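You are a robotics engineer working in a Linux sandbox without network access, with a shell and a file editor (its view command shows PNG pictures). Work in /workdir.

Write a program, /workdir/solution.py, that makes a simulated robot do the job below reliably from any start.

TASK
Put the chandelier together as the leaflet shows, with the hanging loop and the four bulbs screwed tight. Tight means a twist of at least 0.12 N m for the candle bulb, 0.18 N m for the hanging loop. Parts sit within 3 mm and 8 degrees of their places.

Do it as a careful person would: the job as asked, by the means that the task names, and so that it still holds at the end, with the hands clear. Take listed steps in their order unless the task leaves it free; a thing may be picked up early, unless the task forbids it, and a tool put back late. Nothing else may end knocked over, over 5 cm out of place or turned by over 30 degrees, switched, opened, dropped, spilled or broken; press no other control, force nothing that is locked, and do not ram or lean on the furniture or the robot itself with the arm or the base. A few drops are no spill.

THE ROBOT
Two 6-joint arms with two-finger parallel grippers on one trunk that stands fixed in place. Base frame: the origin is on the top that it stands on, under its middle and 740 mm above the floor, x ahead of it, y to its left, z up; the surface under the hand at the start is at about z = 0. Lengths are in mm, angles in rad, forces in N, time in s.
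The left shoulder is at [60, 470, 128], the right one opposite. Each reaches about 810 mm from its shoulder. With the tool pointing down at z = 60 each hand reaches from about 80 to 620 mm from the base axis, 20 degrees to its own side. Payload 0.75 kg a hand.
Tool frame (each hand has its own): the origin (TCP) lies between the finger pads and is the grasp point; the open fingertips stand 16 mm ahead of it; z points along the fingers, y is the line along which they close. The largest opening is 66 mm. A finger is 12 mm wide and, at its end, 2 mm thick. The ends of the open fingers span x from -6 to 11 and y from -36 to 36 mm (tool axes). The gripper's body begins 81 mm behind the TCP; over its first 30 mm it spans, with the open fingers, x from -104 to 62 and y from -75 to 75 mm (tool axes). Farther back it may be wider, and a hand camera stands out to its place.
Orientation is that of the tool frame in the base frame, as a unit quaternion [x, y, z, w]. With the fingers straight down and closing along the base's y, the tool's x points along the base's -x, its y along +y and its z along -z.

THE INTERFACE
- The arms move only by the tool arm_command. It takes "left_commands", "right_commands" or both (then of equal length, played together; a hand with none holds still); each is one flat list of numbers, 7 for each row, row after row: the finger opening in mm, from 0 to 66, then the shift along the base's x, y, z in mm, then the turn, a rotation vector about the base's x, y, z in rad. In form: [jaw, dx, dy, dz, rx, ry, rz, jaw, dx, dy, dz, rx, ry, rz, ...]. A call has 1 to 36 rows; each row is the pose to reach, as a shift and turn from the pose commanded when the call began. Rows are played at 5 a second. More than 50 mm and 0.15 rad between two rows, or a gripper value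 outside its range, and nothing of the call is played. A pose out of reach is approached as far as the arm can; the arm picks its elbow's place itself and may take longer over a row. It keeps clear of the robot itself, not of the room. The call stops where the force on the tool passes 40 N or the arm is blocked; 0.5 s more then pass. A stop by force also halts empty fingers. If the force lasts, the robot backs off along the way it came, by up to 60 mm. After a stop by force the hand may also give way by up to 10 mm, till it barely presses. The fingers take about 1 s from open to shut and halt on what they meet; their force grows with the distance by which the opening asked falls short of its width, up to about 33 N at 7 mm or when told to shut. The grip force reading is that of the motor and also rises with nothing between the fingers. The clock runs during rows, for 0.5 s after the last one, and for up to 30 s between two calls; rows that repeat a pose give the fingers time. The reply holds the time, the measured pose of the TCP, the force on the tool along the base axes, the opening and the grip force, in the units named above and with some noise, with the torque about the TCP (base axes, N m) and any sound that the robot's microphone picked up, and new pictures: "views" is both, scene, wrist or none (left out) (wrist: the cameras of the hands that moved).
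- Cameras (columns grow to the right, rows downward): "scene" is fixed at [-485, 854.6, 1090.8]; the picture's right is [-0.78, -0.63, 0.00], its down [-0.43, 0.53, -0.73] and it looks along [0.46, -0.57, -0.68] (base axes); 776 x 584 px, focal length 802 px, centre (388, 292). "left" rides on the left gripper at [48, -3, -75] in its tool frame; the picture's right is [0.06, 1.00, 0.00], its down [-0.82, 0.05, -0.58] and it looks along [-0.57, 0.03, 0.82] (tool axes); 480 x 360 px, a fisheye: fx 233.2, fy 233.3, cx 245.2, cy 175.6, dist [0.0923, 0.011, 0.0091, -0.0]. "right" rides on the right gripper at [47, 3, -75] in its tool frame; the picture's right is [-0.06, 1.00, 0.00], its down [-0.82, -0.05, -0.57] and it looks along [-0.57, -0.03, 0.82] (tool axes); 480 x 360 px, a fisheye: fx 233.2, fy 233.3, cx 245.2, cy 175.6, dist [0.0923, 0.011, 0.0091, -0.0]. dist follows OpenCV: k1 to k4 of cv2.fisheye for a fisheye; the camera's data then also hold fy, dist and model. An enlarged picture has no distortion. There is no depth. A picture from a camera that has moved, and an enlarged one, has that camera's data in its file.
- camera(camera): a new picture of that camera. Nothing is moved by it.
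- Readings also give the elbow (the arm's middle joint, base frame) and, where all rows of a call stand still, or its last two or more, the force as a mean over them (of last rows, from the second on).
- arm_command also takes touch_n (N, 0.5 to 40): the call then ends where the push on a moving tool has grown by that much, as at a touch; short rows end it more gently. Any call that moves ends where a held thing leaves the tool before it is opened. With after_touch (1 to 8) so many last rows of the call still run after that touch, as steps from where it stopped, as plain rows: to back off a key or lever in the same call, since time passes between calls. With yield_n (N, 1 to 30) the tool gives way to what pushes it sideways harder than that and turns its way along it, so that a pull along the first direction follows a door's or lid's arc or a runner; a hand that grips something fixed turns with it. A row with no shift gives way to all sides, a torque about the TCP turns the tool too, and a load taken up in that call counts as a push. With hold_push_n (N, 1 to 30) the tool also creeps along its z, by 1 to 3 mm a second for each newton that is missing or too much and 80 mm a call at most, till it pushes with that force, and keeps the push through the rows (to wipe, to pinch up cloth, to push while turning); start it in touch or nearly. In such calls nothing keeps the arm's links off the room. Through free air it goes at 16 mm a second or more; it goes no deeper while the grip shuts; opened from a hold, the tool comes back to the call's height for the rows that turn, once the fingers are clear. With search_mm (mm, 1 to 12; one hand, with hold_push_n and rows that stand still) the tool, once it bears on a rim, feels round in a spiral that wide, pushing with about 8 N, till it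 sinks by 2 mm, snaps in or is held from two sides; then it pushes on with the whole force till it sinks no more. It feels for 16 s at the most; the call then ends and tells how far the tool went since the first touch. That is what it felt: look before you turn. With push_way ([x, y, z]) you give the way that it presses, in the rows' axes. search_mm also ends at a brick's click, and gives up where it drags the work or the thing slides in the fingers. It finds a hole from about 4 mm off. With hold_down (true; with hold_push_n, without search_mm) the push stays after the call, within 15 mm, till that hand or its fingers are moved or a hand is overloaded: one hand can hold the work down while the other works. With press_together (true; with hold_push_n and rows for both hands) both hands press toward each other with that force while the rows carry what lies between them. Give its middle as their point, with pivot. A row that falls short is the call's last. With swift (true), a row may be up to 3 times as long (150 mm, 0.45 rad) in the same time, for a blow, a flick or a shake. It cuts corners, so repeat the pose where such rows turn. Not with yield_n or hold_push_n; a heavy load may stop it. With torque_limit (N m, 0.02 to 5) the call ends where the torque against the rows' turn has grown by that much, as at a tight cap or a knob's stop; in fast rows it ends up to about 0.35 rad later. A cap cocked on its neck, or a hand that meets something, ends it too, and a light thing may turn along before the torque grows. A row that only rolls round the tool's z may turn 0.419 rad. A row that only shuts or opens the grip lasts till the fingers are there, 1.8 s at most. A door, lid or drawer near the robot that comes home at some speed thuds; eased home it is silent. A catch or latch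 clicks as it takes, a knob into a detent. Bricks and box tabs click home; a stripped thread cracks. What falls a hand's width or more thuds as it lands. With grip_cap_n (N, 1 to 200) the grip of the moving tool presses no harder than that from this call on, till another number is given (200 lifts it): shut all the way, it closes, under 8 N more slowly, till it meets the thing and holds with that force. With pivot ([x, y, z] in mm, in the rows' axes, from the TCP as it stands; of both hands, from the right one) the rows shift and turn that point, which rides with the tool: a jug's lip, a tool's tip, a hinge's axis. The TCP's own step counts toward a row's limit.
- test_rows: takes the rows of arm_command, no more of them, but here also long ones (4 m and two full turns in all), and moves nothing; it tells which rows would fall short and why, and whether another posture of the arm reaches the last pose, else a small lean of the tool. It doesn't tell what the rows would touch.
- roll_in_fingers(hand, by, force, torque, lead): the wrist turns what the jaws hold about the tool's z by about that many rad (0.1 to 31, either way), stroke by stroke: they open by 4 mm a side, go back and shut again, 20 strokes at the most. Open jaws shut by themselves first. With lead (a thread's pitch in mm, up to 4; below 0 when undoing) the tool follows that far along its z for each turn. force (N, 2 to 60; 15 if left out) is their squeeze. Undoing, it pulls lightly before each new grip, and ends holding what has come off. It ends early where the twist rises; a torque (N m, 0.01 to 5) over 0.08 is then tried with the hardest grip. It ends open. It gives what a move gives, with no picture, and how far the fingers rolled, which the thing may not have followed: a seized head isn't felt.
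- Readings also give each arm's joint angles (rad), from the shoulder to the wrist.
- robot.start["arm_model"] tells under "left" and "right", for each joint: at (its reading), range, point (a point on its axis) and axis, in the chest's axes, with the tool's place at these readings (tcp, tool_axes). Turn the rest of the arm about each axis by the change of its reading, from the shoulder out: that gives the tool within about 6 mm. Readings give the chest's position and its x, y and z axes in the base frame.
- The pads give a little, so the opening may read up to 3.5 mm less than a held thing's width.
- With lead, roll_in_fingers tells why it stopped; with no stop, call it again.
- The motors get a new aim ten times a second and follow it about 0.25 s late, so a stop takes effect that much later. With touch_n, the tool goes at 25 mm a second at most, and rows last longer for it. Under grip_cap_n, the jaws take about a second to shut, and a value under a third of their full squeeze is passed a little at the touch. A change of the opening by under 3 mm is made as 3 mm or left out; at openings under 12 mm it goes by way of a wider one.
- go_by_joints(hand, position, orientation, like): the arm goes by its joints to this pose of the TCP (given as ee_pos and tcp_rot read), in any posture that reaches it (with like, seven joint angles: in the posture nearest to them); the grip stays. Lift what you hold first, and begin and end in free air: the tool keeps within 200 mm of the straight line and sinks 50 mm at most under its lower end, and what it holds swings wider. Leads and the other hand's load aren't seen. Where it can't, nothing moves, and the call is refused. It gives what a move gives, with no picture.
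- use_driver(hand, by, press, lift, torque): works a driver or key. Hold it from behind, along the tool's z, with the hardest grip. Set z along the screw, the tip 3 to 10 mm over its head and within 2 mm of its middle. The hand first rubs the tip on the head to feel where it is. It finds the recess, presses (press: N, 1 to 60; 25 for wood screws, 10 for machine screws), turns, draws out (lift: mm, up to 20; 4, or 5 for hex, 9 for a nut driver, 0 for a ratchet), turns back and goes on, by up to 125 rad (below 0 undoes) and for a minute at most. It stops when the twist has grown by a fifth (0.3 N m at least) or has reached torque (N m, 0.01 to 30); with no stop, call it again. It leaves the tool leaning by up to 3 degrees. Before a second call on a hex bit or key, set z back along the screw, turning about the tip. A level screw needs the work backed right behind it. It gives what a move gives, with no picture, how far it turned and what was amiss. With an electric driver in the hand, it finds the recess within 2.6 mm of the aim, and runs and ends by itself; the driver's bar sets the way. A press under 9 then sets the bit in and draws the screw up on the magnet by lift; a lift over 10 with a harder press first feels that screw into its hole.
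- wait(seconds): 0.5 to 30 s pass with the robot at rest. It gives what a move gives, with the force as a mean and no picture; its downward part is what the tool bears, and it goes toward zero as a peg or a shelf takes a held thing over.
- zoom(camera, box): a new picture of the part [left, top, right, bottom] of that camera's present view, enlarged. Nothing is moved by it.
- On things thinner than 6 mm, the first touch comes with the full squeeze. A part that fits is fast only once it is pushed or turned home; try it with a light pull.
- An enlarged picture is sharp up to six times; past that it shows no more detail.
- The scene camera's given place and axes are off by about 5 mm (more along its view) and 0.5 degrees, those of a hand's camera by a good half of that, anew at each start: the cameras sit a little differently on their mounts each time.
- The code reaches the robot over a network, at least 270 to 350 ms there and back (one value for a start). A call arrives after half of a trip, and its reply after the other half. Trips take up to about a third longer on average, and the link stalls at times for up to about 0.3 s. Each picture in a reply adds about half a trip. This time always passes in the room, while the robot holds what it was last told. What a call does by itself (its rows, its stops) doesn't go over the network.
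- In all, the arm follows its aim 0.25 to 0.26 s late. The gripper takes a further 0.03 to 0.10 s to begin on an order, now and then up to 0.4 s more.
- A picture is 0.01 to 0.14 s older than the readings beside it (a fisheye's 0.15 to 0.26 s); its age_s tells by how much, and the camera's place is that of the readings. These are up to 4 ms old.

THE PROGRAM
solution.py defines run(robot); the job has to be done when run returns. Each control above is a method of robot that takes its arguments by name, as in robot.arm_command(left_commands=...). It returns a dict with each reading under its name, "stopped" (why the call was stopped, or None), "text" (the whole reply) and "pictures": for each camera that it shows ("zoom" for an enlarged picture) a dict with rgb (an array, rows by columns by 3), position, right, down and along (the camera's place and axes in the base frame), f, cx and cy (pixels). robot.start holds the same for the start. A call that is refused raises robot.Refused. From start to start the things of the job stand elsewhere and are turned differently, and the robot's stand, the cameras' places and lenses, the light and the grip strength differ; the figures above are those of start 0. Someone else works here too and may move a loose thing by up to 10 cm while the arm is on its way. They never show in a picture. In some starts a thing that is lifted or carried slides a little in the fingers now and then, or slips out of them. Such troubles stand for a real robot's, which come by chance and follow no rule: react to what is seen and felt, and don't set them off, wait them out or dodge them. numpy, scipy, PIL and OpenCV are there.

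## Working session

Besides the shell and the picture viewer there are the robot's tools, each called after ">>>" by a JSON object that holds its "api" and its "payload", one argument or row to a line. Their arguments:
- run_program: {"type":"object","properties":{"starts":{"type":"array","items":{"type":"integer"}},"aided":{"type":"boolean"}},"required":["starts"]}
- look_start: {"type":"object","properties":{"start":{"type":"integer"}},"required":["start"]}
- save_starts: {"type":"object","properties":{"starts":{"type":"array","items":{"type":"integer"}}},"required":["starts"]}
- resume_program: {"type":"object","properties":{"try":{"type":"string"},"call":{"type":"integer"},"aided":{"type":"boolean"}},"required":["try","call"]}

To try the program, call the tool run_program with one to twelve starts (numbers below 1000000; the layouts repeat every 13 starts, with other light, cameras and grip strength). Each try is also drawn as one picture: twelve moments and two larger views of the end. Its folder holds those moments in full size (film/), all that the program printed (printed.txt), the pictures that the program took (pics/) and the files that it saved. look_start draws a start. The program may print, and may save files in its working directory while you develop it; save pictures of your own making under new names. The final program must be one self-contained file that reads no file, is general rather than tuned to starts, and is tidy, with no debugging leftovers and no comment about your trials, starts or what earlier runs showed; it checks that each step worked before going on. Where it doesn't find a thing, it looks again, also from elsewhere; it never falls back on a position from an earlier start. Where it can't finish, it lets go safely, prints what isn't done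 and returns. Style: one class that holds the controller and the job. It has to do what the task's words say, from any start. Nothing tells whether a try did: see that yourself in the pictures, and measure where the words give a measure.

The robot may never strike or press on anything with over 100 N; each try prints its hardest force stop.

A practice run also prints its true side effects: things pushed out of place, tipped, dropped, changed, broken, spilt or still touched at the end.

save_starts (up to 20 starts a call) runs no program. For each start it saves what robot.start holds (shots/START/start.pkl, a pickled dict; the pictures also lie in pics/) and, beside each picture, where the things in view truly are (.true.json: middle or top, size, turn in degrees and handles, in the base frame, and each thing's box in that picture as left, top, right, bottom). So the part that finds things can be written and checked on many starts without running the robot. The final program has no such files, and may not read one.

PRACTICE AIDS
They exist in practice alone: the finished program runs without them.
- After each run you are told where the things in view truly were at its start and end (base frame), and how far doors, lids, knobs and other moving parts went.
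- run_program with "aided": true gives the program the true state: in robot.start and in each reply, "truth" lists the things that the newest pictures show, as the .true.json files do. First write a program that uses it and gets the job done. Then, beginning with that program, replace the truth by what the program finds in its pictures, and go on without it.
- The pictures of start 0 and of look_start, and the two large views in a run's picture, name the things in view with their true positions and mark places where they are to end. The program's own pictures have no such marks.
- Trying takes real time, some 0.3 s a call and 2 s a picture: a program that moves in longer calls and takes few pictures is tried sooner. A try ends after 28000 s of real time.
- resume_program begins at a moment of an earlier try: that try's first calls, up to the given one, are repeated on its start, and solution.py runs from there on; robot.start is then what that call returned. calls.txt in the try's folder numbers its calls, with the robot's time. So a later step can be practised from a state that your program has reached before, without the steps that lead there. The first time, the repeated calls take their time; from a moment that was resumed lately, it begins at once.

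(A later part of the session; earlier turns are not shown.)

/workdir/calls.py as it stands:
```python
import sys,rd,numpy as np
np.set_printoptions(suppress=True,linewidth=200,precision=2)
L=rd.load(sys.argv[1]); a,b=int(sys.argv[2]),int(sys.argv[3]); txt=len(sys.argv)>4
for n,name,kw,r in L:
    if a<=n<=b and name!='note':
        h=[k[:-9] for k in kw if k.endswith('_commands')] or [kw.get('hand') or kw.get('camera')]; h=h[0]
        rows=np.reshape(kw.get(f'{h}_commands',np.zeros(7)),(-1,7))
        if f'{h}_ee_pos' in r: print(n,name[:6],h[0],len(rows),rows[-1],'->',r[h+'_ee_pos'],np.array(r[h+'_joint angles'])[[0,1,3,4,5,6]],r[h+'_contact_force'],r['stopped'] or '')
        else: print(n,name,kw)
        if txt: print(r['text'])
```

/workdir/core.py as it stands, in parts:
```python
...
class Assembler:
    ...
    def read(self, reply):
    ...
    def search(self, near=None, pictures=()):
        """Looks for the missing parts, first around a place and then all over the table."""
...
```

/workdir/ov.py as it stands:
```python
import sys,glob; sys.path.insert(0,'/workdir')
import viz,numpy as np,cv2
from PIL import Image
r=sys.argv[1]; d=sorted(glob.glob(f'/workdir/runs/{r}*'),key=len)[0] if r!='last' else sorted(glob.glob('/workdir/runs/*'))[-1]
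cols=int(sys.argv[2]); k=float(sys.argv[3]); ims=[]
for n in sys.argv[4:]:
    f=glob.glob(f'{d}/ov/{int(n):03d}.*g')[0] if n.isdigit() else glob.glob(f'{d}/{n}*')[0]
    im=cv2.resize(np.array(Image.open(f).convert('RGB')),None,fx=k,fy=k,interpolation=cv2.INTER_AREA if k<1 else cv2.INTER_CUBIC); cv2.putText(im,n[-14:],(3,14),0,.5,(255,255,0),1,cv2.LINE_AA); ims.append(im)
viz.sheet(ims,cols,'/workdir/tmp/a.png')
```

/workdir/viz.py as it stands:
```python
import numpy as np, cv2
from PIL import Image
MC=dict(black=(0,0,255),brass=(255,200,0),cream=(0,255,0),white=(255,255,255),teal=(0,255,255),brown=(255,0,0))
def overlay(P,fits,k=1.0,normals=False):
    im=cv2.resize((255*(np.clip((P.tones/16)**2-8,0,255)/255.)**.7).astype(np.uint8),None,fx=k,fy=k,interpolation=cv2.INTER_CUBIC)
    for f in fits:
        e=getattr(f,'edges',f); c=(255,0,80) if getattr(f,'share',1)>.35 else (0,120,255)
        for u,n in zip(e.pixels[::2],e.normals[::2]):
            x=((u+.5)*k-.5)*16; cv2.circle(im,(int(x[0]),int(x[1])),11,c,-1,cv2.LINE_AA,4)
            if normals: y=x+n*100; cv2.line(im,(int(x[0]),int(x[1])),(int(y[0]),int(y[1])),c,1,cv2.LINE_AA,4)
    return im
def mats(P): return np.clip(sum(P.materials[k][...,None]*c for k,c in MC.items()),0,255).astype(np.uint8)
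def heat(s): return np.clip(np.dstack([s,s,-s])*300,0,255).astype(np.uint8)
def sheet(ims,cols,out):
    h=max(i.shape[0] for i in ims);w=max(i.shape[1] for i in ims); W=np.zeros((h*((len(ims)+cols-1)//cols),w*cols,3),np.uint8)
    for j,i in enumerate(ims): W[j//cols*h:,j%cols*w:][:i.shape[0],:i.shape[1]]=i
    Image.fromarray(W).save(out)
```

```bash
cd /workdir && grep -B6 -A12 "\[110\] SETBACK" runs/030_start102/dev.txt | cut -c1-220; python calls.py /workdir/runs/030_start102 106 116 | cut -c1-330;  python calls.py /workdir/runs/030_start102 110 110 t | tail -4; grep -E "frame \[" runs/030_start103/dev.txt | sed -E 's/^(\[[0-9]+\]).*(frame \[[^]]*\] [-0-9.]+).*/\1 \2/' | awk '{a=$NF; if (NR==1 || (a-p)>0.9 || (p-a)>0.9) {print; p=a}}'; grep -E "STEP|SCREW" runs/030_start103/dev.txt | tr '\n' ' '
```

```text
[102]    look True bead at [ -0.5   0.5 109.4] tilt [-0.2 -0. ]  frame [185.7  29.2] 0.2 F [-0.2, -0.6, -2.3]
[102] STEP 2 loop t 267.2 cpu 28
[103]  pick loop right [ 121.8 -338.2] lean 0.3 hd 211 cost 0.94
[106]     pic 41 r loop:0.62 sleeve:0.94
[107]     pic 42 r loop:0.57
[108]    settle 2 n 1 err [-0.3  0.7 -0.3] 0.004
[110] SETBACK the right arm was stopped: out of reach
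[117]  pick loop right [ 122.  -338.2] lean -0.2 hd 51 cost 1.07
[120]     pic 43 r frame:0.51 bulb:0.60 bulb:0.63 bulb:0.76 loop:0.65 sleeve:0.89 sleeve:0.96 sleeve:0.68 sleeve:0.87
[121]     pic 44 r loop:0.61 sleeve:0.88 sleeve:0.93
[122]    settle 2 n 1 err [-0.8 -0.8 -1.1] 0.005
[124]    settle 1.5 n 1 err [-0.5 -0.1 -0. ] 0.006
[125]     pic 45 r bulb:0.00 loop:0.73 sleeve:0.79 sleeve:0.95 sleeve:0.69
[125]    settle 0.8 n 0 err [-0.3  0.6  0.2] 0.006
[128]     pic 46 r frame:0.76 bulb:0.60 bulb:0.56 loop:0.80 sleeve:0.90 sleeve:0.92 sleeve:0.84
[128]  picked held [ 0.  -0.1 11.6] lean -0.19 w 26.0 f 30.8
[132]   watch True left [ 25.6 218.5 115.5]
[133]     pic 47 r frame:0.80 bulb:0.92 vase:0.36 loop:0.67 bead:0.93 sleeve:0.93 sleeve:0.85
[134]     pic 48 l frame:0.78 bulb:0.85 bulb:0.53 bulb:0.56 bulb:0.52 vase:0.87 loop:0.82 bead:0.93 sleeve:0.80 sleeve:0.48 sleeve:0.87
106 camera {'camera': 'right'}
107 zoom {'camera': 'right', 'box': [136, 0, 342, 206]}
108 arm_co r 5 [ 42.8   -0.89  -0.66 -12.47  -0.    -0.    -0.  ] -> [120.1, -334.9, 89.7] [ 0.95 -0.38  2.48  0.15  1.35 -2.73] [-0.1, 0.1, -0.3] 
109 arm_co r 11 [ 42.8    0.69  -0.54 -62.83  -0.    -0.    -0.01] -> [121.0, -334.8, 28.3] [ 0.95 -0.22  2.59  0.17  1.06 -2.77] [-0.6, -0.6, 2.2] 
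110 arm_co r 4 [42.8  -0.08 -0.68 -6.39 -0.    0.    0.  ] -> [121.2, -335.4, 24.2] [ 0.95 -0.2   2.6   0.17  1.04 -2.77] [0.7, 1.3, 3.0] 
111 wait {'seconds': 0.5}
112 arm_co l 6 [66.  0.  0.  0.  0.  0.  0.] -> [276.8, 128.0, 258.0] [ 0.65  0.1   1.54  0.79  1.57 -1.71] [0.3, 0.7, -0.6] 
113 wait {'seconds': 0.5}
114 arm_co r 6 [55.8  0.   0.   0.   0.   0.   0. ] -> [121.0, -336.2, 23.4] [ 0.95 -0.2   2.6   0.17  1.04 -2.78] [0.3, 0.9, 0.4] 
115 arm_co r 7 [55.8   7.62  4.04 29.57  0.    0.    0.  ] -> [127.0, -334.5, 51.6] [ 0.93 -0.27  2.54  0.15  1.18 -2.78] [-1.5, -0.3, -1.8] 
116 test_rows {'right_commands': [55.8, 1.5071609572331113, 3.9311114614345684, 48.56491550167286, -0.6572864861721607, -0.402335979016826, -2.8158409085350744, 55.8, -0.1706039740969345, 2.2769533193246048, 36.53504766411167, -0.6575159641328449, -0.4030722720687499, -2.817127589139663, 55.8, -1.8456036805818599, 0.595903489654
right hand out of reach, approached as far as the arm can: row 1 (row 1: the arm would meet the robot's body; short by 3.0 mm and 0.0 rad)
right joints allow a turn about the tool's z of: [0.0, -0.175]
chest position: [0.0, 0.0, 128.1]
chest axes: [[1.0, 0.0, 0.0], [0.0, 1.0, 0.0], [0.0, 0.0, 1.0]]
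[36] frame [185.8  32.5] 0.2
[318] frame [185.6  32.9] -0.9
[362] frame [185.3  33.5] -2.3
[369] frame [186.  34.] -3.3
[482] frame [186.3  35. ] -2.3
[512] frame [185.8  33.9] -3.2
[554] frame [184.9  33.7] -2.2
[648] frame [184.3  34.9] -3.2
[795] frame [184.7  35.2] -5.5
[828] frame [184.9  34.4] -6.9
[833] frame [185.4  34.8] -6.0
[878] frame [184.5  35.4] -7.1
[890] frame [184.6  35.2] -9.2
[905] frame [184.   35.9] -10.3
[923] frame [183.7  35.4] -9.3
[948] frame [184.7  33.5] -11.8
[977] frame [184.5  33.7] -10.8
[36] STEP 0 vase t 112.8 cpu 23 [66] STEP 1 bead t 195.3 cpu 26 [97] STEP 2 loop t 253.3 cpu 28 [127]  SCREW [218] STEP 3 dish t 588.5 cpu 35 [254] STEP 4 dish t 663.6 cpu 38 [285] STEP 5 dish t 721.6 cpu 41 [369] STEP 6 dish t 884.3 cpu 45 [411] STEP 7 collar t 973.3 cpu 48 [445] STEP 8 collar t 1039.6 cpu 50 [482] STEP 9 collar t 1109.7 cpu 53 [517] STEP 10 collar t 1186.5 cpu 55 [554] STEP 11 sleeve t 1264.4 cpu 57 [588] STEP 12 sleeve t 1333.5 cpu 59 [624] STEP 13 sleeve t 1407.8 cpu 61 [653] STEP 14 sleeve t 1466.3 cpu 64 [683] STEP 15 bulb t 1522.9 cpu 66 [723]  SCREW [772] STEP 16 bulb t 1786.2 cpu 71 [812]  SCREW [858] STEP 17 bulb t 2028.2 cpu 76 [890]  SCREW [931] STEP 18 bulb t 2240.8 cpu 80 [961]  SCREW 
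```

```bash
cd /workdir && python ov.py 030_start108 4 0.72 23 24 25 26 104 105 106 107 108 109 112 113; python calls.py /workdir/runs/030_start108 358 367 | cut -c1-200; awk '/STEP 5 /,/STEP 6 /' runs/030_start103/dev.txt | grep -v "pic " | cut -c1-200
```

```text
358 arm_co l 4 [ 0.    0.04  0.27 -0.64  0.   -0.   -0.  ] -> [102.8, -53.2, 138.3] [ 1.38  0.53  1.14  0.3   1.37 -1.07] [-1.0, 4.5, -2.0] 
359 arm_co l 4 [ 0.    0.14 -0.39 -0.03 -0.   -0.    0.  ] -> [102.7, -54.1, 140.4] [ 1.38  0.53  1.14  0.3   1.37 -1.07] [-0.5, 5.8, -0.9] 
360 arm_co l 13 [  0.     0.3   -0.86 -13.67   0.03   0.    -0.  ] -> [103.1, -57.7, 132.6] [ 1.38  0.55  1.13  0.3   1.37 -1.07] [-1.0, 6.2, 1.5] 
361 arm_co l 10 [ 0.    0.06 -0.21 -2.48  0.01  0.   -0.  ] -> [103.1, -57.5, 132.0] [ 1.38  0.55  1.12  0.3   1.38 -1.07] [-0.8, 3.6, 3.1] 
362 arm_co l 11 [ 0.    0.02 -0.21 -2.5   0.01  0.   -0.  ] -> [103.9, -57.9, 123.1] [ 1.38  0.58  1.11  0.29  1.39 -1.07] [1.8, -6.1, 4.4] 
363 zoom {'camera': 'left', 'box': [64, 0, 412, 348]}
364 zoom {'camera': 'right', 'box': [193, 39, 314, 160]}
365 arm_co l 7 [ 0.    1.43 -3.24 22.23 -0.01 -0.   -0.  ] -> [104.1, -60.6, 144.0] [ 1.38  0.58  1.04  0.29  1.45 -1.05] [0.5, 0.4, 1.2] 
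366 zoom {'camera': 'left', 'box': [81, 0, 403, 322]}
367 zoom {'camera': 'right', 'box': [189, 46, 313, 169]}
[285] STEP 5 dish t 721.6 cpu 41
[286]  pick dish left [159.2 341.1] lean 0.3 hd 160 cost 1.08
[292]    settle 2 n 2 err [ 0.8 -0.5 -0.4] 0.022
[294]    settle 1.5 n 1 err [-0.  -0.7 -0.3] 0.004
[297]    settle 0.8 n 2 err [ 0.4 -0.2 -0.4] 0.002
[300]  picked held [0.4 0.1 7. ] lean 0.28 w 56.6 f 20.2
[300]   park right
[305]   watch True right [-172.1 -137.7  114. ]
[307]    look True dish at [  4.3   0.5 133.5] tilt [0.2 0.1] held [0.6 0.1 6.8] lean 0.29 w 56.6 f 21.0 frame [185.8  32.9] -0.6 F [0.0, -1.7, -1.8]
[308]    settle 1.0 n 1 err [ 0.5 -0.7 -0.3] 0.001
[310]    look True dish at [  0.9   0.9 119. ] tilt [0.2 0.1] held [0.6 0.1 6.8] lean 0.28 w 56.6 f 21.4 frame [185.9  33. ] -0.6 F [2.1, -10.5, 1.1]
[313]    settle 0.6 n 3 err [ 0.  -0.2 -1. ] 0.005
[318]    look True dish at [  0.6   0.6 110.6] tilt [ 1.  -0.1] held [0.5 0.1 7.1] lean 0.28 w 56.6 f 21.2 frame [185.6  32.9] -0.9 F [-1.3, 4.5, -1.1]
[321]    look True dish at [  0.5   2.7 133.5] tilt [ 0.9 -0.5] held [0.7 0.  6.7] lean 0.28 w 56.6 f 21.3 frame [185.6  32.9] -1.2 F [-2.2, 7.0, -3.8]
[323]    settle 1.0 n 2 err [ 0.4  0.2 -0.7] 0.008
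[325]    look True dish at [  1.1   2.2 118.4] tilt [ 0.6 -0.3] held [0.6 0.  6.8] lean 0.28 w 56.6 f 20.2 frame [185.7  33.1] -1.2 F [0.4, -5.2, -1.0]
[327]    settle 0.6 n 2 err [ 0.1 -0.5  0.2] 0.009
[332]    look True dish at [  1.   -0.1 110.8] tilt [1.2 0.1] held [0.5 0.1 7.2] lean 0.27 w 56.6 f 21.0 frame [185.6  32.9] -1.3 F [0.4, -4.0, 2.5]
[335]    look True dish at [  0.7   3.4 128.9] tilt [ 1.2 -0.3] held [0.6 0.1 6.8] lean 0.28 w 56.6 f 20.9 frame [185.8  33. ] -1.3 F [-0.9, -1.4, -3.1]
[337]    settle 1.0 n 2 err [-0.2  0.4 -0.6] 0.004
[339]    look True dish at [  0.3   2.1 118.4] tilt [0.4 0.1] held [0.6 0.  6.9] lean 0.28 w 56.6 f 20.7 frame [185.8  33. ] -1.3 F [1.2, -2.9, -1.4]
[341]    settle 0.6 n 2 err [-0.  -0.1  0.1] 0.008
[346]    look True dish at [  0.7   0.8 111.1] tilt [1.  0.3] held [0.5 0.  7.2] lean 0.27 w 56.6 f 20.7 frame [185.5  33.2] -1.7 F [-0.1, -2.8, 2.0]
[349]    look True dish at [  1.5   5.3 130.7] tilt [ 0.9 -0.3] held [ 0.6 -0.   6.9] lean 0.28 w 56.6 f 21.0 frame [185.6  33.2] -1.8 F [-0.1, 0.3, -4.1]
[355]    settle 1.0 n 6 err [0.5 0.5 0.5] 0.009
[357]    look True dish at [  0.9   2.5 119.7] tilt [0.6 0.4] held [0.6 0.  6.9] lean 0.28 w 56.6 f 20.8 frame [185.6  33.3] -1.8 F [-1.3, 5.1, -2.2]
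[359]    settle 0.6 n 2 err [-0.2  0.  -1.5] 0.013
[362]    look True dish at [  1.    0.6 107.6] tilt [ 1.4 -0.1] held [0.6 0.  7.1] lean 0.27 w 56.6 f 21.0 frame [185.3  33.5] -2.3 F [-0.3, -2.9, 0.6]
[362]   entered
[365]   let go at [-0.7  0.3  1.8] F [-2.1, 7.1, -2.2]
[369]    look True dish at [ 0.4  0.5 42.5] tilt [-0.1 -0.6]  frame [186.  34.] -3.3 F [-0.6, 2.6, -3.4]
[369] STEP 6 dish t 884.3 cpu 45
```

View /workdir/tmp/a.png

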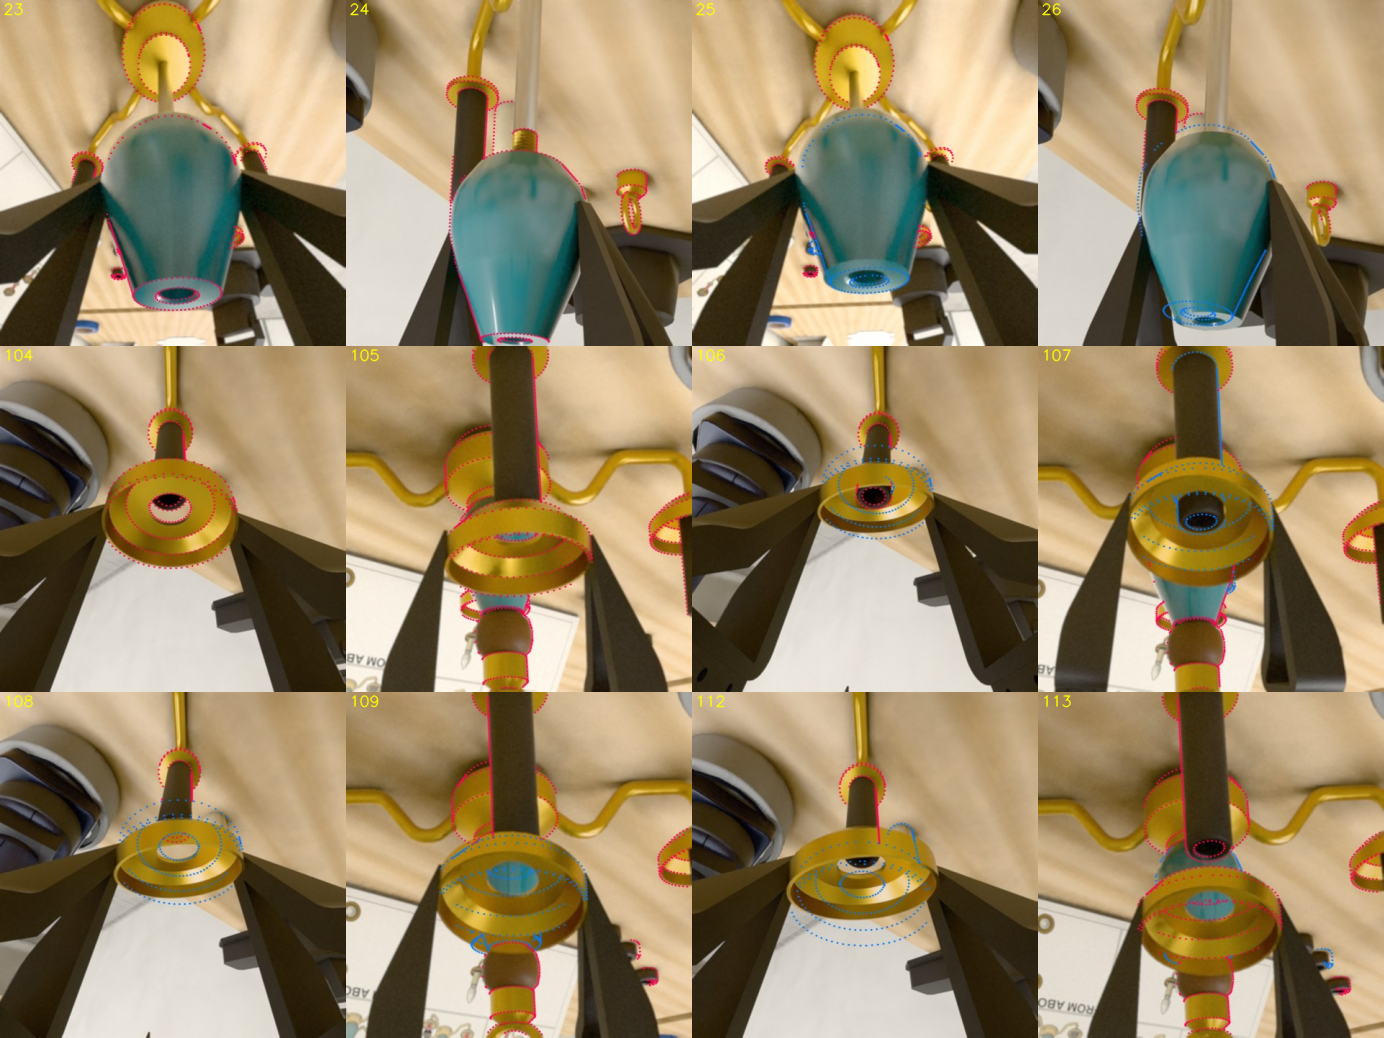

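```bash
cd /workdir && cat > stats.py <<'EOF'
import sys,re,glob,numpy as np
np.set_printoptions(suppress=True,linewidth=200,precision=2)
def arr(s): return np.array([float(x) for x in s.split()])
from collections import defaultdict
att=defaultdict(list); seen=defaultdict(list)
for d in sorted(glob.glob(f'/workdir/runs/{sys.argv[1]}_start*')):
    try: T=open(d+'/dev.txt').read()
    except: continue
    steps=re.split(r'\n(?=\[\d+\] STEP)',T)[1:]
    line=[]
    for s in steps:
        k,kind=re.search(r'STEP (\d+) (\w+)',s).groups()
        H=[(arr(a),float(b),float(c)) for a,b,c in re.findall(r'held \[([^\]]*)\] lean (\S+) w (\S+)',s)]
        n=(len(re.findall(r'look \w+ \w+ at .* held',s))+2)//3
        att[kind].append(n); line.append(str(n))
        if len(H)>1:
            dd=H[1][0]-H[0][0]
            if np.abs(dd).max()>1.5 or abs(H[1][1]-H[0][1])>0.05 or abs(H[1][2]-H[0][2])>0.6: print('   slide?',d[-8:],k,kind,H[0],H[1])
            g={'vase':(2,0,10),'bead':(2,0,7),'loop':(.5,0,10.5),'dish':(2,0,7.5),'collar':(2,0,9.5),'sleeve':(2,0,4),'bulb':(.5,0,4)}[kind]
            if np.abs(H[0][0]-g).max()>2.5: print('   poor grip',d[-8:],k,kind,H[0])
    print(d[-8:],' '.join(line),'| setbacks',len(re.findall('SETBACK',T)),'thuds',len(re.findall('thud',T)), re.findall(r'END t (\S+)',T))
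for k,v in att.items(): print(k,np.bincount(v))
EOF
python stats.py 030; grep -il "left the tool" runs/*/dev.txt runs/*/printed.txt runs/*/calls.txt 2>/dev/null | head
```

```text
   slide? start100 15 bulb (array([ 1.3, -0.1,  4.5]), 0.61, 33.0) (array([ 0.8, -0.1,  6.3]), 0.62, 33.0)
   slide? start100 16 bulb (array([0.1, 0.1, 4.6]), 0.5, 32.8) (array([-0.5, -0. ,  2.6]), 0.53, 32.8)
start100 1 1 1 1 1 1 1 1 1 1 1 1 1 1 1 1 1 1 1 | setbacks 1 thuds 0 ['2441.7']
start101 1 1 1 1 1 1 1 1 1 1 1 3 | setbacks 6 thuds 0 ['1353.4']
   slide? start102 16 bulb (array([ 0.8, -0.1,  5. ]), 0.52, 33.0) (array([1. , 0.1, 2.3]), 0.53, 33.0)
start102 1 1 1 1 1 1 1 1 1 1 1 1 1 1 1 1 1 1 1 | setbacks 2 thuds 0 ['2431.4']
   poor grip start103 11 sleeve (array([-1.4,  0.1,  3.1]), 0.31, 24.9)
start103 1 1 1 1 1 4 1 1 1 1 1 1 1 1 1 1 1 1 1 | setbacks 1 thuds 0 ['2464.6']
   slide? start104 2 loop (array([-0.5, -0. , 12.5]), 0.41, 26.1) (array([ 0.3, -0. , 10.7]), 0.38, 26.1)
start104 1 1 1 1 1 1 1 1 1 1 1 1 1 1 1 1 1 1 1 | setbacks 0 thuds 0 ['2383.3']
   slide? start105 16 bulb (array([ 0.5, -0.1,  4.4]), 0.53, 33.1) (array([0.6, 0. , 2. ]), 0.54, 33.1)
   slide? start105 17 bulb (array([-0.3,  0. ,  4.1]), 0.0, 32.5) (array([2. , 0.1, 2.4]), -0.05, 32.5)
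start105 1 1 1 1 1 1 1 1 1 1 1 1 1 1 1 1 1 1 1 | setbacks 0 thuds 0 ['2389.7']
   slide? start106 16 bulb (array([ 1.1, -0.3,  4. ]), 0.52, 33.1) (array([ 0.9, -0.1,  1.8]), 0.53, 32.9)
start106 1 1 1 1 1 1 1 1 1 1 1 1 1 1 2 1 1 1 1 | setbacks 8 thuds 1 ['2620.4']
   poor grip start107 8 collar (array([ 3.2, -0. ,  6.7]), 0.17, 31.9)
   slide? start107 16 bulb (array([-0.6, -0.1,  3.2]), 0.53, 32.6) (array([-0.2, -0. ,  0.1]), 0.53, 32.6)
start107 1 1 1 1 1 1 1 1 1 1 1 1 1 1 1 1 1 1 1 | setbacks 0 thuds 0 ['2331.9']
   slide? start108 9 collar (array([2.8, 0. , 9.8]), 0.18, 30.7) (array([ 3.9,  0. , 13.6]), 0.2, 30.7)
   slide? start108 10 collar (array([1.7, 0.1, 8.9]), 0.6, 31.5) (array([2.8, 0.1, 8. ]), 0.6, 30.9)
   slide? start108 16 bulb (array([ 0.1, -0.2,  3.7]), 0.56, 33.0) (array([0.7, 0. , 0.8]), 0.55, 32.8)
   poor grip start108 18 bulb (array([-0.5,  0. ,  6.6]), 0.14, 33.0)
start108 3 1 1 1 1 7 1 1 1 2 1 1 1 1 1 2 2 1 1 | setbacks 3 thuds 0 ['2682.6']
start109 1 1 1 1 1 1 1 1 1 1 1 1 1 1 1 1 1 1 1 | setbacks 1 thuds 0 ['2479.9']
start111 1 1 1 1 1 1 1 1 1 1 1 1 1 1 1 1 1 1 1 | setbacks 0 thuds 0 ['2413.5']
vase [ 0 10  0  1]
bead [ 0 11]
loop [ 0 11]
dish [ 0 42  0  0  1  0  0  1]
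collar [ 0 43  1]
sleeve [ 0 39  1  1]
bulb [ 0 38  2]
runs/023_start5/printed.txt
runs/026_start9/printed.txt
```

```bash
cd /workdir && grep -i -B6 -A3 "left the tool" runs/023_start5/printed.txt runs/026_start9/printed.txt | cut -c1-260 | head -60; awk '/STEP 9 /,/STEP 11 /' runs/030_start108/dev.txt | grep -E "held|STEP|pick" | cut -c1-200; grep -E "STEP|picked" runs/030_start108/dev.txt | cut -c1-150
```

```text
runs/023_start5/printed.txt-hover l tcp [271.4 -53.3 147.3] err [-0.7  0.7  0.9] [ 0.2 -0.  -0.3] F [-1.2, 4.1, -2.2] M [0.04, 0.05, -0.03] w 31.6 16.7 t 236.0 call 90
runs/023_start5/printed.txt- held [ 2.11 -0.08  7.72] axis [-0.3  -0.   -0.95] sd [0.23 0.14 0.3  0.47 0.69 0.  ] seen 0.68
runs/023_start5/printed.txt-above l tcp [272.7 -56.6 134.8] err [-0.3 -0.2 -0.1] [ 0.   0.  -0.2] F [0.7, -3.0, 0.7] M [0.13, -0.01, 0.05] w 31.6 17.1 t 240.2 call 93
runs/023_start5/printed.txt- held [ 2.16 -0.09  7.66] axis [-0.31 -0.   -0.95] sd [0.17 0.11 0.22 0.4  0.5  0.  ] seen 0.65
runs/023_start5/printed.txt-above l tcp [273.1 -57.1 134.1] err [ 0.1 -0.6 -0.8] [-0.2 -0.1  0.1] F [1.5, -2.4, 0.6] M [-0.08, -0.04, 0.01] w 31.6 17.3 t 245.8 call 97
runs/023_start5/printed.txt-down 101 l tcp [274.1 -58.4 127.2] err [ 1.  -2.   8.4] [-0.9 -0.4 -0.2] F [1.4, -6.9, 8.0] M [0.23, 0.2, 0.01] w 30.8 17.5 t 248.4 call 98
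runs/023_start5/printed.txt:  STOPPED stopped in row 10 (left hand): the held thing left the tool; the commanded pose is now the measured one
runs/023_start5/printed.txt-down 59 l tcp [274.  -58.2  84.4] err [ 0.9 -1.8  7.2] [-0.6 -0.3 -0. ] F [-0.3, 0.4, 0.4] M [-0.09, 0.05, 0.0] w 23.8 19.3 t 251.3 call 99
runs/023_start5/printed.txt-down 51 l tcp [274.4 -59.8  81.6] err [ 1.3 -3.5 12.4] [-1.4 -0.4  0.2] F [-0.6, 1.6, 6.1] M [-0.08, -0.02, 0.0] w 23.0 16.6 t 253.3 call 100
runs/023_start5/printed.txt-placed [0. 0. 0.] [0. 0. 1.] 0.07 frame [183.98  30.95  -0.04] [ 0.05 -0.02  0.56]
--
runs/026_start9/printed.txt-    [0.04, 0.05, 0.01, 0.0, -0.12, 0.06, 0.04, -0.02, 0.03, 0.07, 0.05, 0.07] 150.8 32.4 []
runs/026_start9/printed.txt-stroke 4 [([92.0, -56.0, 145.0], -110.0, 0, [101.0, 189.0])] est 101.3 [-0.01 -0.  ] (array([184.,  29.]), np.float64(-2.1)) q6 -1.23
runs/026_start9/printed.txt-    [-0.05, -0.03, -0.01, 0.0, -0.02, -0.05, 0.06, -0.04, -0.08, -0.02, 0.1, -0.02] 149.1 32.0 []
runs/026_start9/printed.txt-stroke 5 [([93.0, -57.0, 144.0], 69.0, 0, [100.0, 188.0])] est 100.5 [-0. -0.] (array([183.9,  28.8]), np.float64(-1.6)) q6 -1.24
runs/026_start9/printed.txt-    [0.1, 0.07, 0.06, 0.04, 0.07, 0.09, -0.1, 0.14, 0.09, -0.01, 0.17, 0.11] 149.1 32.8 []
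runs/026_start9/printed.txt-stroke 6 [([91.0, -55.0, 142.0], -112.0, 0, [98.0, 186.0])] est 101.2 [ 0.03 -0.01] (array([184.5,  28.7]), np.float64(-2.9)) q6 -1.23
runs/026_start9/printed.txt:  STOPPED stopped in row 5 (right hand): the held thing left the tool; the commanded pose is now the measured one
runs/026_start9/printed.txt-    [0.29, 0.45, 0.44, 0.61, 0.57, 0.52, 0.08, 0.17, -0.06] 146.8 0.0 []
runs/026_start9/printed.txt-[([110.0, -46.0, 142.0], -128.0, 0, [98.0, 186.0])] 1215.000000000001
[561] STEP 9 collar t 1233.9 cpu 59
[562]  pick collar left [288.  346.5] lean 0.15 hd 330 cost 0.66
[574]  picked held [2.8 0.  9.8] lean 0.18 w 30.7 f 20.7
[581]    look True collar at [ -0.6  -0.6 124.5] tilt [-0.7 -1. ] held [ 3.9  0.  13.6] lean 0.20 w 30.7 f 20.9 frame [188.9  27.9] 2.7 F [-0.1, -8.6, 0.3]
[584]    look True collar at [  1.3  -1.7 118. ] tilt [-0.   0.3] held [ 3.8  0.  13.8] lean 0.19 w 30.7 f 20.9 frame [189.1  28. ] 2.7 F [0.6, -7.8, 1.4]
[596]    look True collar at [  1.2  -4.9 112.1] tilt [-0.8 -2.4] held [ 3.7  0.  13.9] lean 0.23 w 30.7 f 21.1 frame [188.7  27.8] 2.8 F [1.0, -3.9, 8.8]
[599]    look True collar at [  1.6  -6.1 134.4] tilt [-0.8 -1.9] held [ 3.7  0.  13.8] lean 0.22 w 30.7 f 20.9 frame [189.3  27.7] 2.7 F [-0.8, 5.1, -2.8]
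[603]    look True collar at [  0.4  -0.8 117.4] tilt [ 0.4 -0.3] held [ 3.6  0.  13.9] lean 0.22 w 30.7 f 21.1 frame [189.3  27.9] 2.7 F [-1.1, 4.1, -2.4]
[609]    look True collar at [  0.4   0.4 105.1] tilt [ 0.2 -2.1] held [ 3.6  0.  14.2] lean 0.23 w 30.7 f 20.7 frame [189.3  27.7] 2.9 F [-1.6, 6.7, -2.4]
[616] STEP 10 collar t 1342.1 cpu 62
[617]  pick collar left [279.6 166.2] lean 0.6 hd 260 cost 2.58
[628]  picked held [1.7 0.1 8.9] lean 0.60 w 31.5 f 22.8
[633]    look True collar at [ -0.1  -1.  134. ] tilt [0.4 0.3] held [2.8 0.1 8. ] lean 0.60 w 30.9 f 21.1 frame [187.3  28.5] 4.6 F [2.3, -3.0, 0.1]
[637]    look True collar at [  1.3  -1.3 117.6] tilt [-0.4  0. ] held [2.8 0.1 8. ] lean 0.60 w 30.9 f 20.9 frame [187.1  28.6] 4.7 F [2.8, -3.6, 1.4]
[646]    look True collar at [  0.3  -0.1 103.1] tilt [ 0.3 -1.2] held [ 2.7 -0.   8.2] lean 0.60 w 30.9 f 20.6 frame [187.2  28.9] 4.5 F [-1.8, 4.4, -1.8]
[651] STEP 11 sleeve t 1413.6 cpu 64
[36] STEP 0 vase t 112.2 cpu 24
[51]  picked held [ 2.2  0.1 10.9] lean 0.30 w 54.3 f 22.2
[97] STEP 1 bead t 246.8 cpu 29
[109]  picked held [2.8 0.  9.3] lean 0.31 w 32.5 f 22.8
[134] STEP 2 loop t 317.1 cpu 31
[149]  picked held [ 0.1 -0.1 11. ] lean -0.18 w 25.5 f 33.3
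[254] STEP 3 dish t 648.3 cpu 39
[272]  picked held [2.9 0.1 6.6] lean -0.01 w 54.3 f 19.3
[291] STEP 4 dish t 725.1 cpu 42
[303]  picked held [2.6 0.1 7. ] lean 0.15 w 54.6 f 19.1
[324] STEP 5 dish t 788.3 cpu 44
[343]  picked held [2.5 0.1 7.8] lean 0.30 w 56.4 f 19.3
[460] STEP 6 dish t 1030.5 cpu 52
[475]  picked held [0.7 0.  6.7] lean 0.41 w 56.4 f 19.0
[494] STEP 7 collar t 1104.0 cpu 54
[507]  picked held [1.  0.1 9.1] lean 0.01 w 31.5 f 22.4
[524] STEP 8 collar t 1163.7 cpu 56
[543]  picked held [ 2.3  0.1 10.3] lean -0.01 w 31.7 f 22.8
[561] STEP 9 collar t 1233.9 cpu 59
[574]  picked held [2.8 0.  9.8] lean 0.18 w 30.7 f 20.7
[616] STEP 10 collar t 1342.1 cpu 62
[628]  picked held [1.7 0.1 8.9] lean 0.60 w 31.5 f 22.8
[651] STEP 11 sleeve t 1413.6 cpu 64
[664]  picked held [2.8 0.3 4.3] lean 0.50 w 24.2 f 12.2
[688] STEP 12 sleeve t 1494.3 cpu 68
[700]  picked held [ 1.9 -0.   2.8] lean 0.50 w 25.2 f 15.4
[725] STEP 13 sleeve t 1569.2 cpu 70
[740]  picked held [ 1.8 -0.2  4.4] lean -0.19 w 24.7 f 16.1
[768] STEP 14 sleeve t 1654.4 cpu 72
[779]  picked held [ 2.2 -0.   3. ] lean -0.00 w 24.7 f 16.4
[803] STEP 15 bulb t 1719.9 cpu 75
[815]  picked held [ 0.4 -0.2  3.2] lean 0.62 w 33.0 f 18.7
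[897] STEP 16 bulb t 1975.7 cpu 82
[911]  picked held [ 0.1 -0.2  3.7] lean 0.56 w 33.0 f 19.1
[992] STEP 17 bulb t 2232.7 cpu 88
[1003]  picked held [-0.  -0.   5.2] lean 0.00 w 33.0 f 19.1
[1068] STEP 18 bulb t 2453.3 cpu 93
[1081]  picked held [-0.5  0.   6.6] lean 0.14 w 33.0 f 19.1
```

```bash
cd /workdir && for x in "103 784" "100 380" "102 335" "109 299"; do set -- $x; echo "== $1"; grep -B12 -A16 "\[$2\] SETBACK" runs/030_start$1/dev.txt | grep -v settle | cut -c1-190; done
```

```text
== 103
[767]    wind 0.17
[768]    wind 0.29
[769]    wind 0.32
[772] STEP 16 bulb t 1786.2 cpu 71
[773]  pick bulb right [ 271.5 -295.9] lean 0.5 hd 100 cost 1.16
[775]     pic 246 r frame:0.42 bulb:0.37 bulb:0.74 bulb:0.89 bulb:0.80 vase:0.91 dish:0.80 dish:0.81 dish:0.63 dish:0.54 loop:0.78 bead:0.89 collar:0.42 sleeve:0.69 sleeve:0.81 sleeve:0.62 s
[776]     pic 247 r frame:0.46 bulb:0.72 bulb:0.88 bulb:0.90 vase:0.86 dish:0.78 dish:0.72 dish:0.63 dish:0.49 collar:0.76 collar:0.56 collar:0.67 sleeve:0.72 sleeve:0.96 sleeve:0.70 sleeve:
[781]     pic 248 r frame:0.40 bulb:0.47 bulb:0.51 bulb:0.58 bulb:0.96 vase:0.91 dish:0.75 dish:0.80 dish:0.64 dish:0.29 loop:0.89 bead:0.95 sleeve:0.00 sleeve:0.73 sleeve:0.28 sleeve:0.80
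[784]     pic 249 r frame:0.34 bulb:0.05 bulb:0.31 bulb:0.00 vase:0.90 dish:0.68 dish:0.55 dish:0.00 loop:0.85 bead:0.93 sleeve:0.76 sleeve:0.32 sleeve:0.67
[784] SETBACK the bulb is not where it was expected
[788]   park left
[793]   watch True left [141.7 176.1 113.6]
[794]     pic 250 r frame:0.49 bulb:0.00 dish:0.52 collar:0.74 sleeve:0.95
[795]     pic 251 l frame:0.70 bulb:0.79 dish:0.72 dish:0.74 collar:0.42 collar:0.66 sleeve:0.60 sleeve:0.70
[795]    look True bulb at [ -1.1   0.3 134.3] tilt [ 1.5 -1.9] held [2.3 1.5 3.7] lean 0.46 w 32.6 f 21.4 frame [184.7  35.2] -5.5 F [1.2, 6.1, 1.8]
[799]     pic 252 r frame:0.48 bulb:0.43 dish:0.51 collar:0.65 sleeve:0.97
[800]     pic 253 l frame:0.68 bulb:0.79 dish:0.73 dish:0.79 collar:0.44 collar:0.59 sleeve:0.63 sleeve:0.70
[800]    look True bulb at [ -0.4  -0.4 120.4] tilt [0.8 0.1] held [2.3 1.5 3.5] lean 0.46 w 32.6 f 21.7 frame [184.7  35.2] -5.5 F [-0.9, -10.7, -4.2]
[806]     pic 254 r frame:0.13 bulb:0.45 dish:0.64 collar:0.64 sleeve:0.93
[807]     pic 255 l frame:0.58 bulb:0.09 dish:0.70 dish:0.76 collar:0.51 collar:0.57 sleeve:0.61 sleeve:0.53
[807]    look True bulb at [ -1.   -2.2 107.7] tilt [1.7 3.1] held [1.6 0.2 3.3] lean 0.49 w 32.8 f 21.6 frame [184.7  34.9] -5.9 F [-1.7, -10.3, -3.3]
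[807]   entered
[808]   let go at [0.1 1.7 0.4] F [0.0, 1.0, -0.7]
[811]     pic 256 r frame:0.36 bulb:0.60 dish:0.50 sleeve:0.96
== 100
[370]     pic 111 l frame:0.90 bulb:0.88 bulb:1.00 dish:0.72 sleeve:0.25
[371]     pic 112 r frame:0.86 vase:0.00 dish:0.66 dish:0.68 collar:0.85 collar:1.00
[371]    look True dish at [ -0.2  -0.8 105.1] tilt [-0.3 -1. ] held [ 1.8 -0.9  6. ] lean 0.29 w 56.4 f 19.1 frame [186.9  29.7] 3.1 F [-2.5, 5.9, -1.6]
[371]   entered
[372]   let go at [-0.2 -1.7  0.6] F [1.7, -2.8, 1.1]
[375]     pic 113 l frame:0.96 bulb:0.77 bulb:1.00 dish:0.89
[376]     pic 114 r frame:0.93 bulb:1.00 dish:0.79 dish:0.80 collar:0.80
[376]    look True dish at [-0.4 -0.1 42.5] tilt [-0.   0.1]  frame [186.8  30.2] 2.6 F [-2.2, 6.0, -2.1]
[376] STEP 7 collar t 941.6 cpu 46
[377]  pick collar left [336.9 320.7] lean 0.0 hd 340 cost 0.31
[379]     pic 115 l collar:0.00 collar:0.64
[380]     pic 116 l collar:0.00
[380] SETBACK the collar is not where it was expected
[386]  search ['collar']
[388]     pic 117 l frame:0.82 bulb:0.75 vase:1.00 dish:0.72 dish:0.85 collar:0.82 collar:0.71 sleeve:0.82 sleeve:0.81 sleeve:0.73
[390]     pic 118 l frame:0.68 vase:1.00 dish:0.96 dish:0.47 collar:0.79 collar:0.83
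[392]     pic 119 l frame:1.00 dish:0.84 collar:0.70 collar:0.78 collar:0.55
[392]  searched, missing []
[393]  pick collar left [428. 322.] lean 0.15 hd 340 cost 0.34
[395]     pic 120 l collar:0.70
[396]     pic 121 l collar:0.58
[400]     pic 122 l collar:0.71
[404]     pic 123 l collar:0.77
[404]  picked held [ 1.2 -0.7  7.8] lean 0.17 w 30.6 f 21.9
[407]   watch True right [  60.3 -219.9  117.2]
[408]     pic 124 l frame:0.91 bulb:0.76 bulb:0.85 vase:0.90 dish:0.86 dish:0.75 dish:0.82 loop:0.93 bead:0.76 collar:0.68 collar:0.50 sleeve:0.87 sleeve:0.60 sleeve:0.68 sleeve:0.83
== 102
[324]     pic 100 l frame:0.85 dish:0.74 sleeve:0.96
[325]     pic 101 r frame:0.54 vase:0.72 dish:0.55 dish:0.81 dish:0.49 loop:0.86 bead:0.81 collar:0.74 collar:0.96
[325]    look True dish at [ -0.7  -0.6 104.9] tilt [ 0.2 -1. ] held [1.6 0.1 7.4] lean 0.28 w 57.0 f 18.3 frame [185.3  29.8] 0.4 F [1.7, -6.1, 2.4]
[325]   entered
[326]   let go at [0.5 0.8 0.9] F [-0.9, 4.4, -2.3]
[329]     pic 102 l frame:0.89 dish:0.87
[330]     pic 103 r frame:0.76 vase:0.39 dish:0.86 dish:0.78
[330]    look True dish at [-0.3  0.8 42.6] tilt [ 0.  -0.2]  frame [185.5  30.2] 0.2 F [2.2, -7.5, 0.8]
[330] STEP 6 dish t 836.3 cpu 44
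[331]  pick dish left [137.8 342. ] lean 0.4 hd 160 cost 1.31
[334]     pic 104 l dish:0.00
[335]     pic 105 l dish:0.00
[335] SETBACK the dish is not where it was expected
[340]  search ['dish']
[342]     pic 106 l frame:0.63 bulb:0.62 bulb:0.89 vase:0.86 dish:0.76 dish:0.79 loop:0.86 bead:0.91 collar:0.86 collar:0.88 collar:0.65 sleeve:0.44
[344]     pic 107 l frame:0.81 bulb:0.64 vase:0.78 dish:0.90 dish:0.54 loop:0.82 bead:1.00 collar:0.77 collar:0.74 collar:0.89 sleeve:0.56 sleeve:0.57 sleeve:0.67
[346]     pic 108 l frame:0.93 dish:0.73 collar:0.90 collar:0.74 collar:0.86 collar:0.62
[346]  searched, missing []
[347]  pick dish left [134. 270.] lean 0.3 hd 30 cost 0.81
[349]     pic 109 l dish:0.68 collar:0.83 collar:0.86 collar:0.84
[350]     pic 110 l dish:0.82 collar:0.86 collar:0.86 collar:0.86
[354]     pic 111 l dish:0.79 collar:0.83 collar:0.83 collar:0.86
[359]     pic 112 l dish:0.77 collar:0.86 collar:0.87 collar:0.79
[359]  picked held [3.5 0.3 7.5] lean 0.29 w 55.0 f 18.1
[364]   watch True right [  70.8 -217.1  116.1]
[365]     pic 113 l frame:0.84 bulb:0.91 dish:0.69 sleeve:0.74 sleeve:0.94
== 109
[288]     pic 85 l frame:0.91 bulb:0.10 bulb:0.79 bulb:0.62 bulb:0.34 vase:0.81 dish:0.84 loop:0.89 bead:0.98 sleeve:0.82 sleeve:0.86 sleeve:0.73
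[289]     pic 86 r frame:0.77 dish:0.79 dish:0.68 dish:0.70 collar:0.90 collar:0.81
[289]    look True dish at [  0.    0.4 104.8] tilt [-0.4 -2.1] held [1.9 0.1 8. ] lean 0.14 w 56.9 f 21.9 frame [180.9  29.5] 0.7 F [0.0, -2.3, 0.2]
[289]   entered
[290]   let go at [1.6 0.2 1. ] F [0.1, 1.7, -0.8]
[293]     pic 87 l frame:0.80 vase:0.61 dish:0.84
[294]     pic 88 r frame:0.90 dish:0.82 dish:0.76 dish:0.78 collar:0.91
[294]    look True dish at [-0.3  1.2 42.5] tilt [0.1 0.1]  frame [181.   29.4] 0.7 F [0.3, -3.5, 0.7]
[294] STEP 5 dish t 756.3 cpu 41
[295]  pick dish left [ 34.7 299.3] lean 0.3 hd 40 cost 1.04
[298]     pic 89 l dish:0.79 dish:0.00 collar:0.86 collar:0.84
[299]     pic 90 l dish:0.76 dish:0.00 collar:0.83 collar:0.88
[299] SETBACK the dish is not where it was expected
[304]  search ['dish']
[307]     pic 91 l frame:0.50 vase:1.00 dish:0.82 dish:0.89 collar:0.89
[309]     pic 92 l frame:0.80 bulb:0.00 bulb:0.27 bulb:0.82 bulb:0.60 vase:0.71 dish:0.91 dish:0.71 loop:0.96 bead:0.96 collar:0.91 collar:0.84 collar:0.84 sleeve:0.67 sleeve:0.76 sleeve:0.7
[311]     pic 93 l frame:0.87 bulb:1.00 bulb:0.40 bulb:0.00 vase:0.77 dish:0.76 dish:0.93 dish:0.81 loop:0.80 bead:0.90 collar:0.76 collar:0.88 collar:0.76 sleeve:0.79 sleeve:0.65
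[311]  searched, missing []
[313]  pick dish left [-24. 290.] lean 0.3 hd 0 cost 0.92
[315]     pic 94 l frame:1.00 dish:0.84 dish:0.83 dish:0.84 collar:0.85 collar:0.86 collar:0.91 collar:0.93
[316]     pic 95 l dish:0.70 dish:0.85 dish:0.89 collar:0.88 collar:0.90 collar:0.82 collar:0.86
[320]     pic 96 l frame:0.87 dish:0.77 dish:0.74 dish:0.88 collar:0.85 collar:0.78 collar:0.75 collar:0.83
[323]     pic 97 l dish:0.70 dish:0.86 collar:0.86 collar:0.83 collar:0.90 collar:0.91
[323]  picked held [1.6 0.1 6.4] lean 0.30 w 56.2 f 21.3
[323]   park right
[328]   watch True right [-144.4 -171.6  113.7]
```

```bash
cd /workdir && python ov.py 030_start103 4 0.72 246 247 248 249 250 251 254 255; sed -n 1,60p viz.py
```

```text
import numpy as np, cv2
from PIL import Image
MC=dict(black=(0,0,255),brass=(255,200,0),cream=(0,255,0),white=(255,255,255),teal=(0,255,255),brown=(255,0,0))
def overlay(P,fits,k=1.0,normals=False):
    im=cv2.resize((255*(np.clip((P.tones/16)**2-8,0,255)/255.)**.7).astype(np.uint8),None,fx=k,fy=k,interpolation=cv2.INTER_CUBIC)
    for f in fits:
        e=getattr(f,'edges',f); c=(255,0,80) if getattr(f,'share',1)>.35 else (0,120,255)
        for u,n in zip(e.pixels[::2],e.normals[::2]):
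            x=((u+.5)*k-.5)*16; cv2.circle(im,(int(x[0]),int(x[1])),11,c,-1,cv2.LINE_AA,4)
            if normals: y=x+n*100; cv2.line(im,(int(x[0]),int(x[1])),(int(y[0]),int(y[1])),c,1,cv2.LINE_AA,4)
    return im
def mats(P): return np.clip(sum(P.materials[k][...,None]*c for k,c in MC.items()),0,255).astype(np.uint8)
def heat(s): return np.clip(np.dstack([s,s,-s])*300,0,255).astype(np.uint8)
def sheet(ims,cols,out):
    h=max(i.shape[0] for i in ims);w=max(i.shape[1] for i in ims); W=np.zeros((h*((len(ims)+cols-1)//cols),w*cols,3),np.uint8)
    for j,i in enumerate(ims): W[j//cols*h:,j%cols*w:][:i.shape[0],:i.shape[1]]=i
    Image.fromarray(W).save(out)
```

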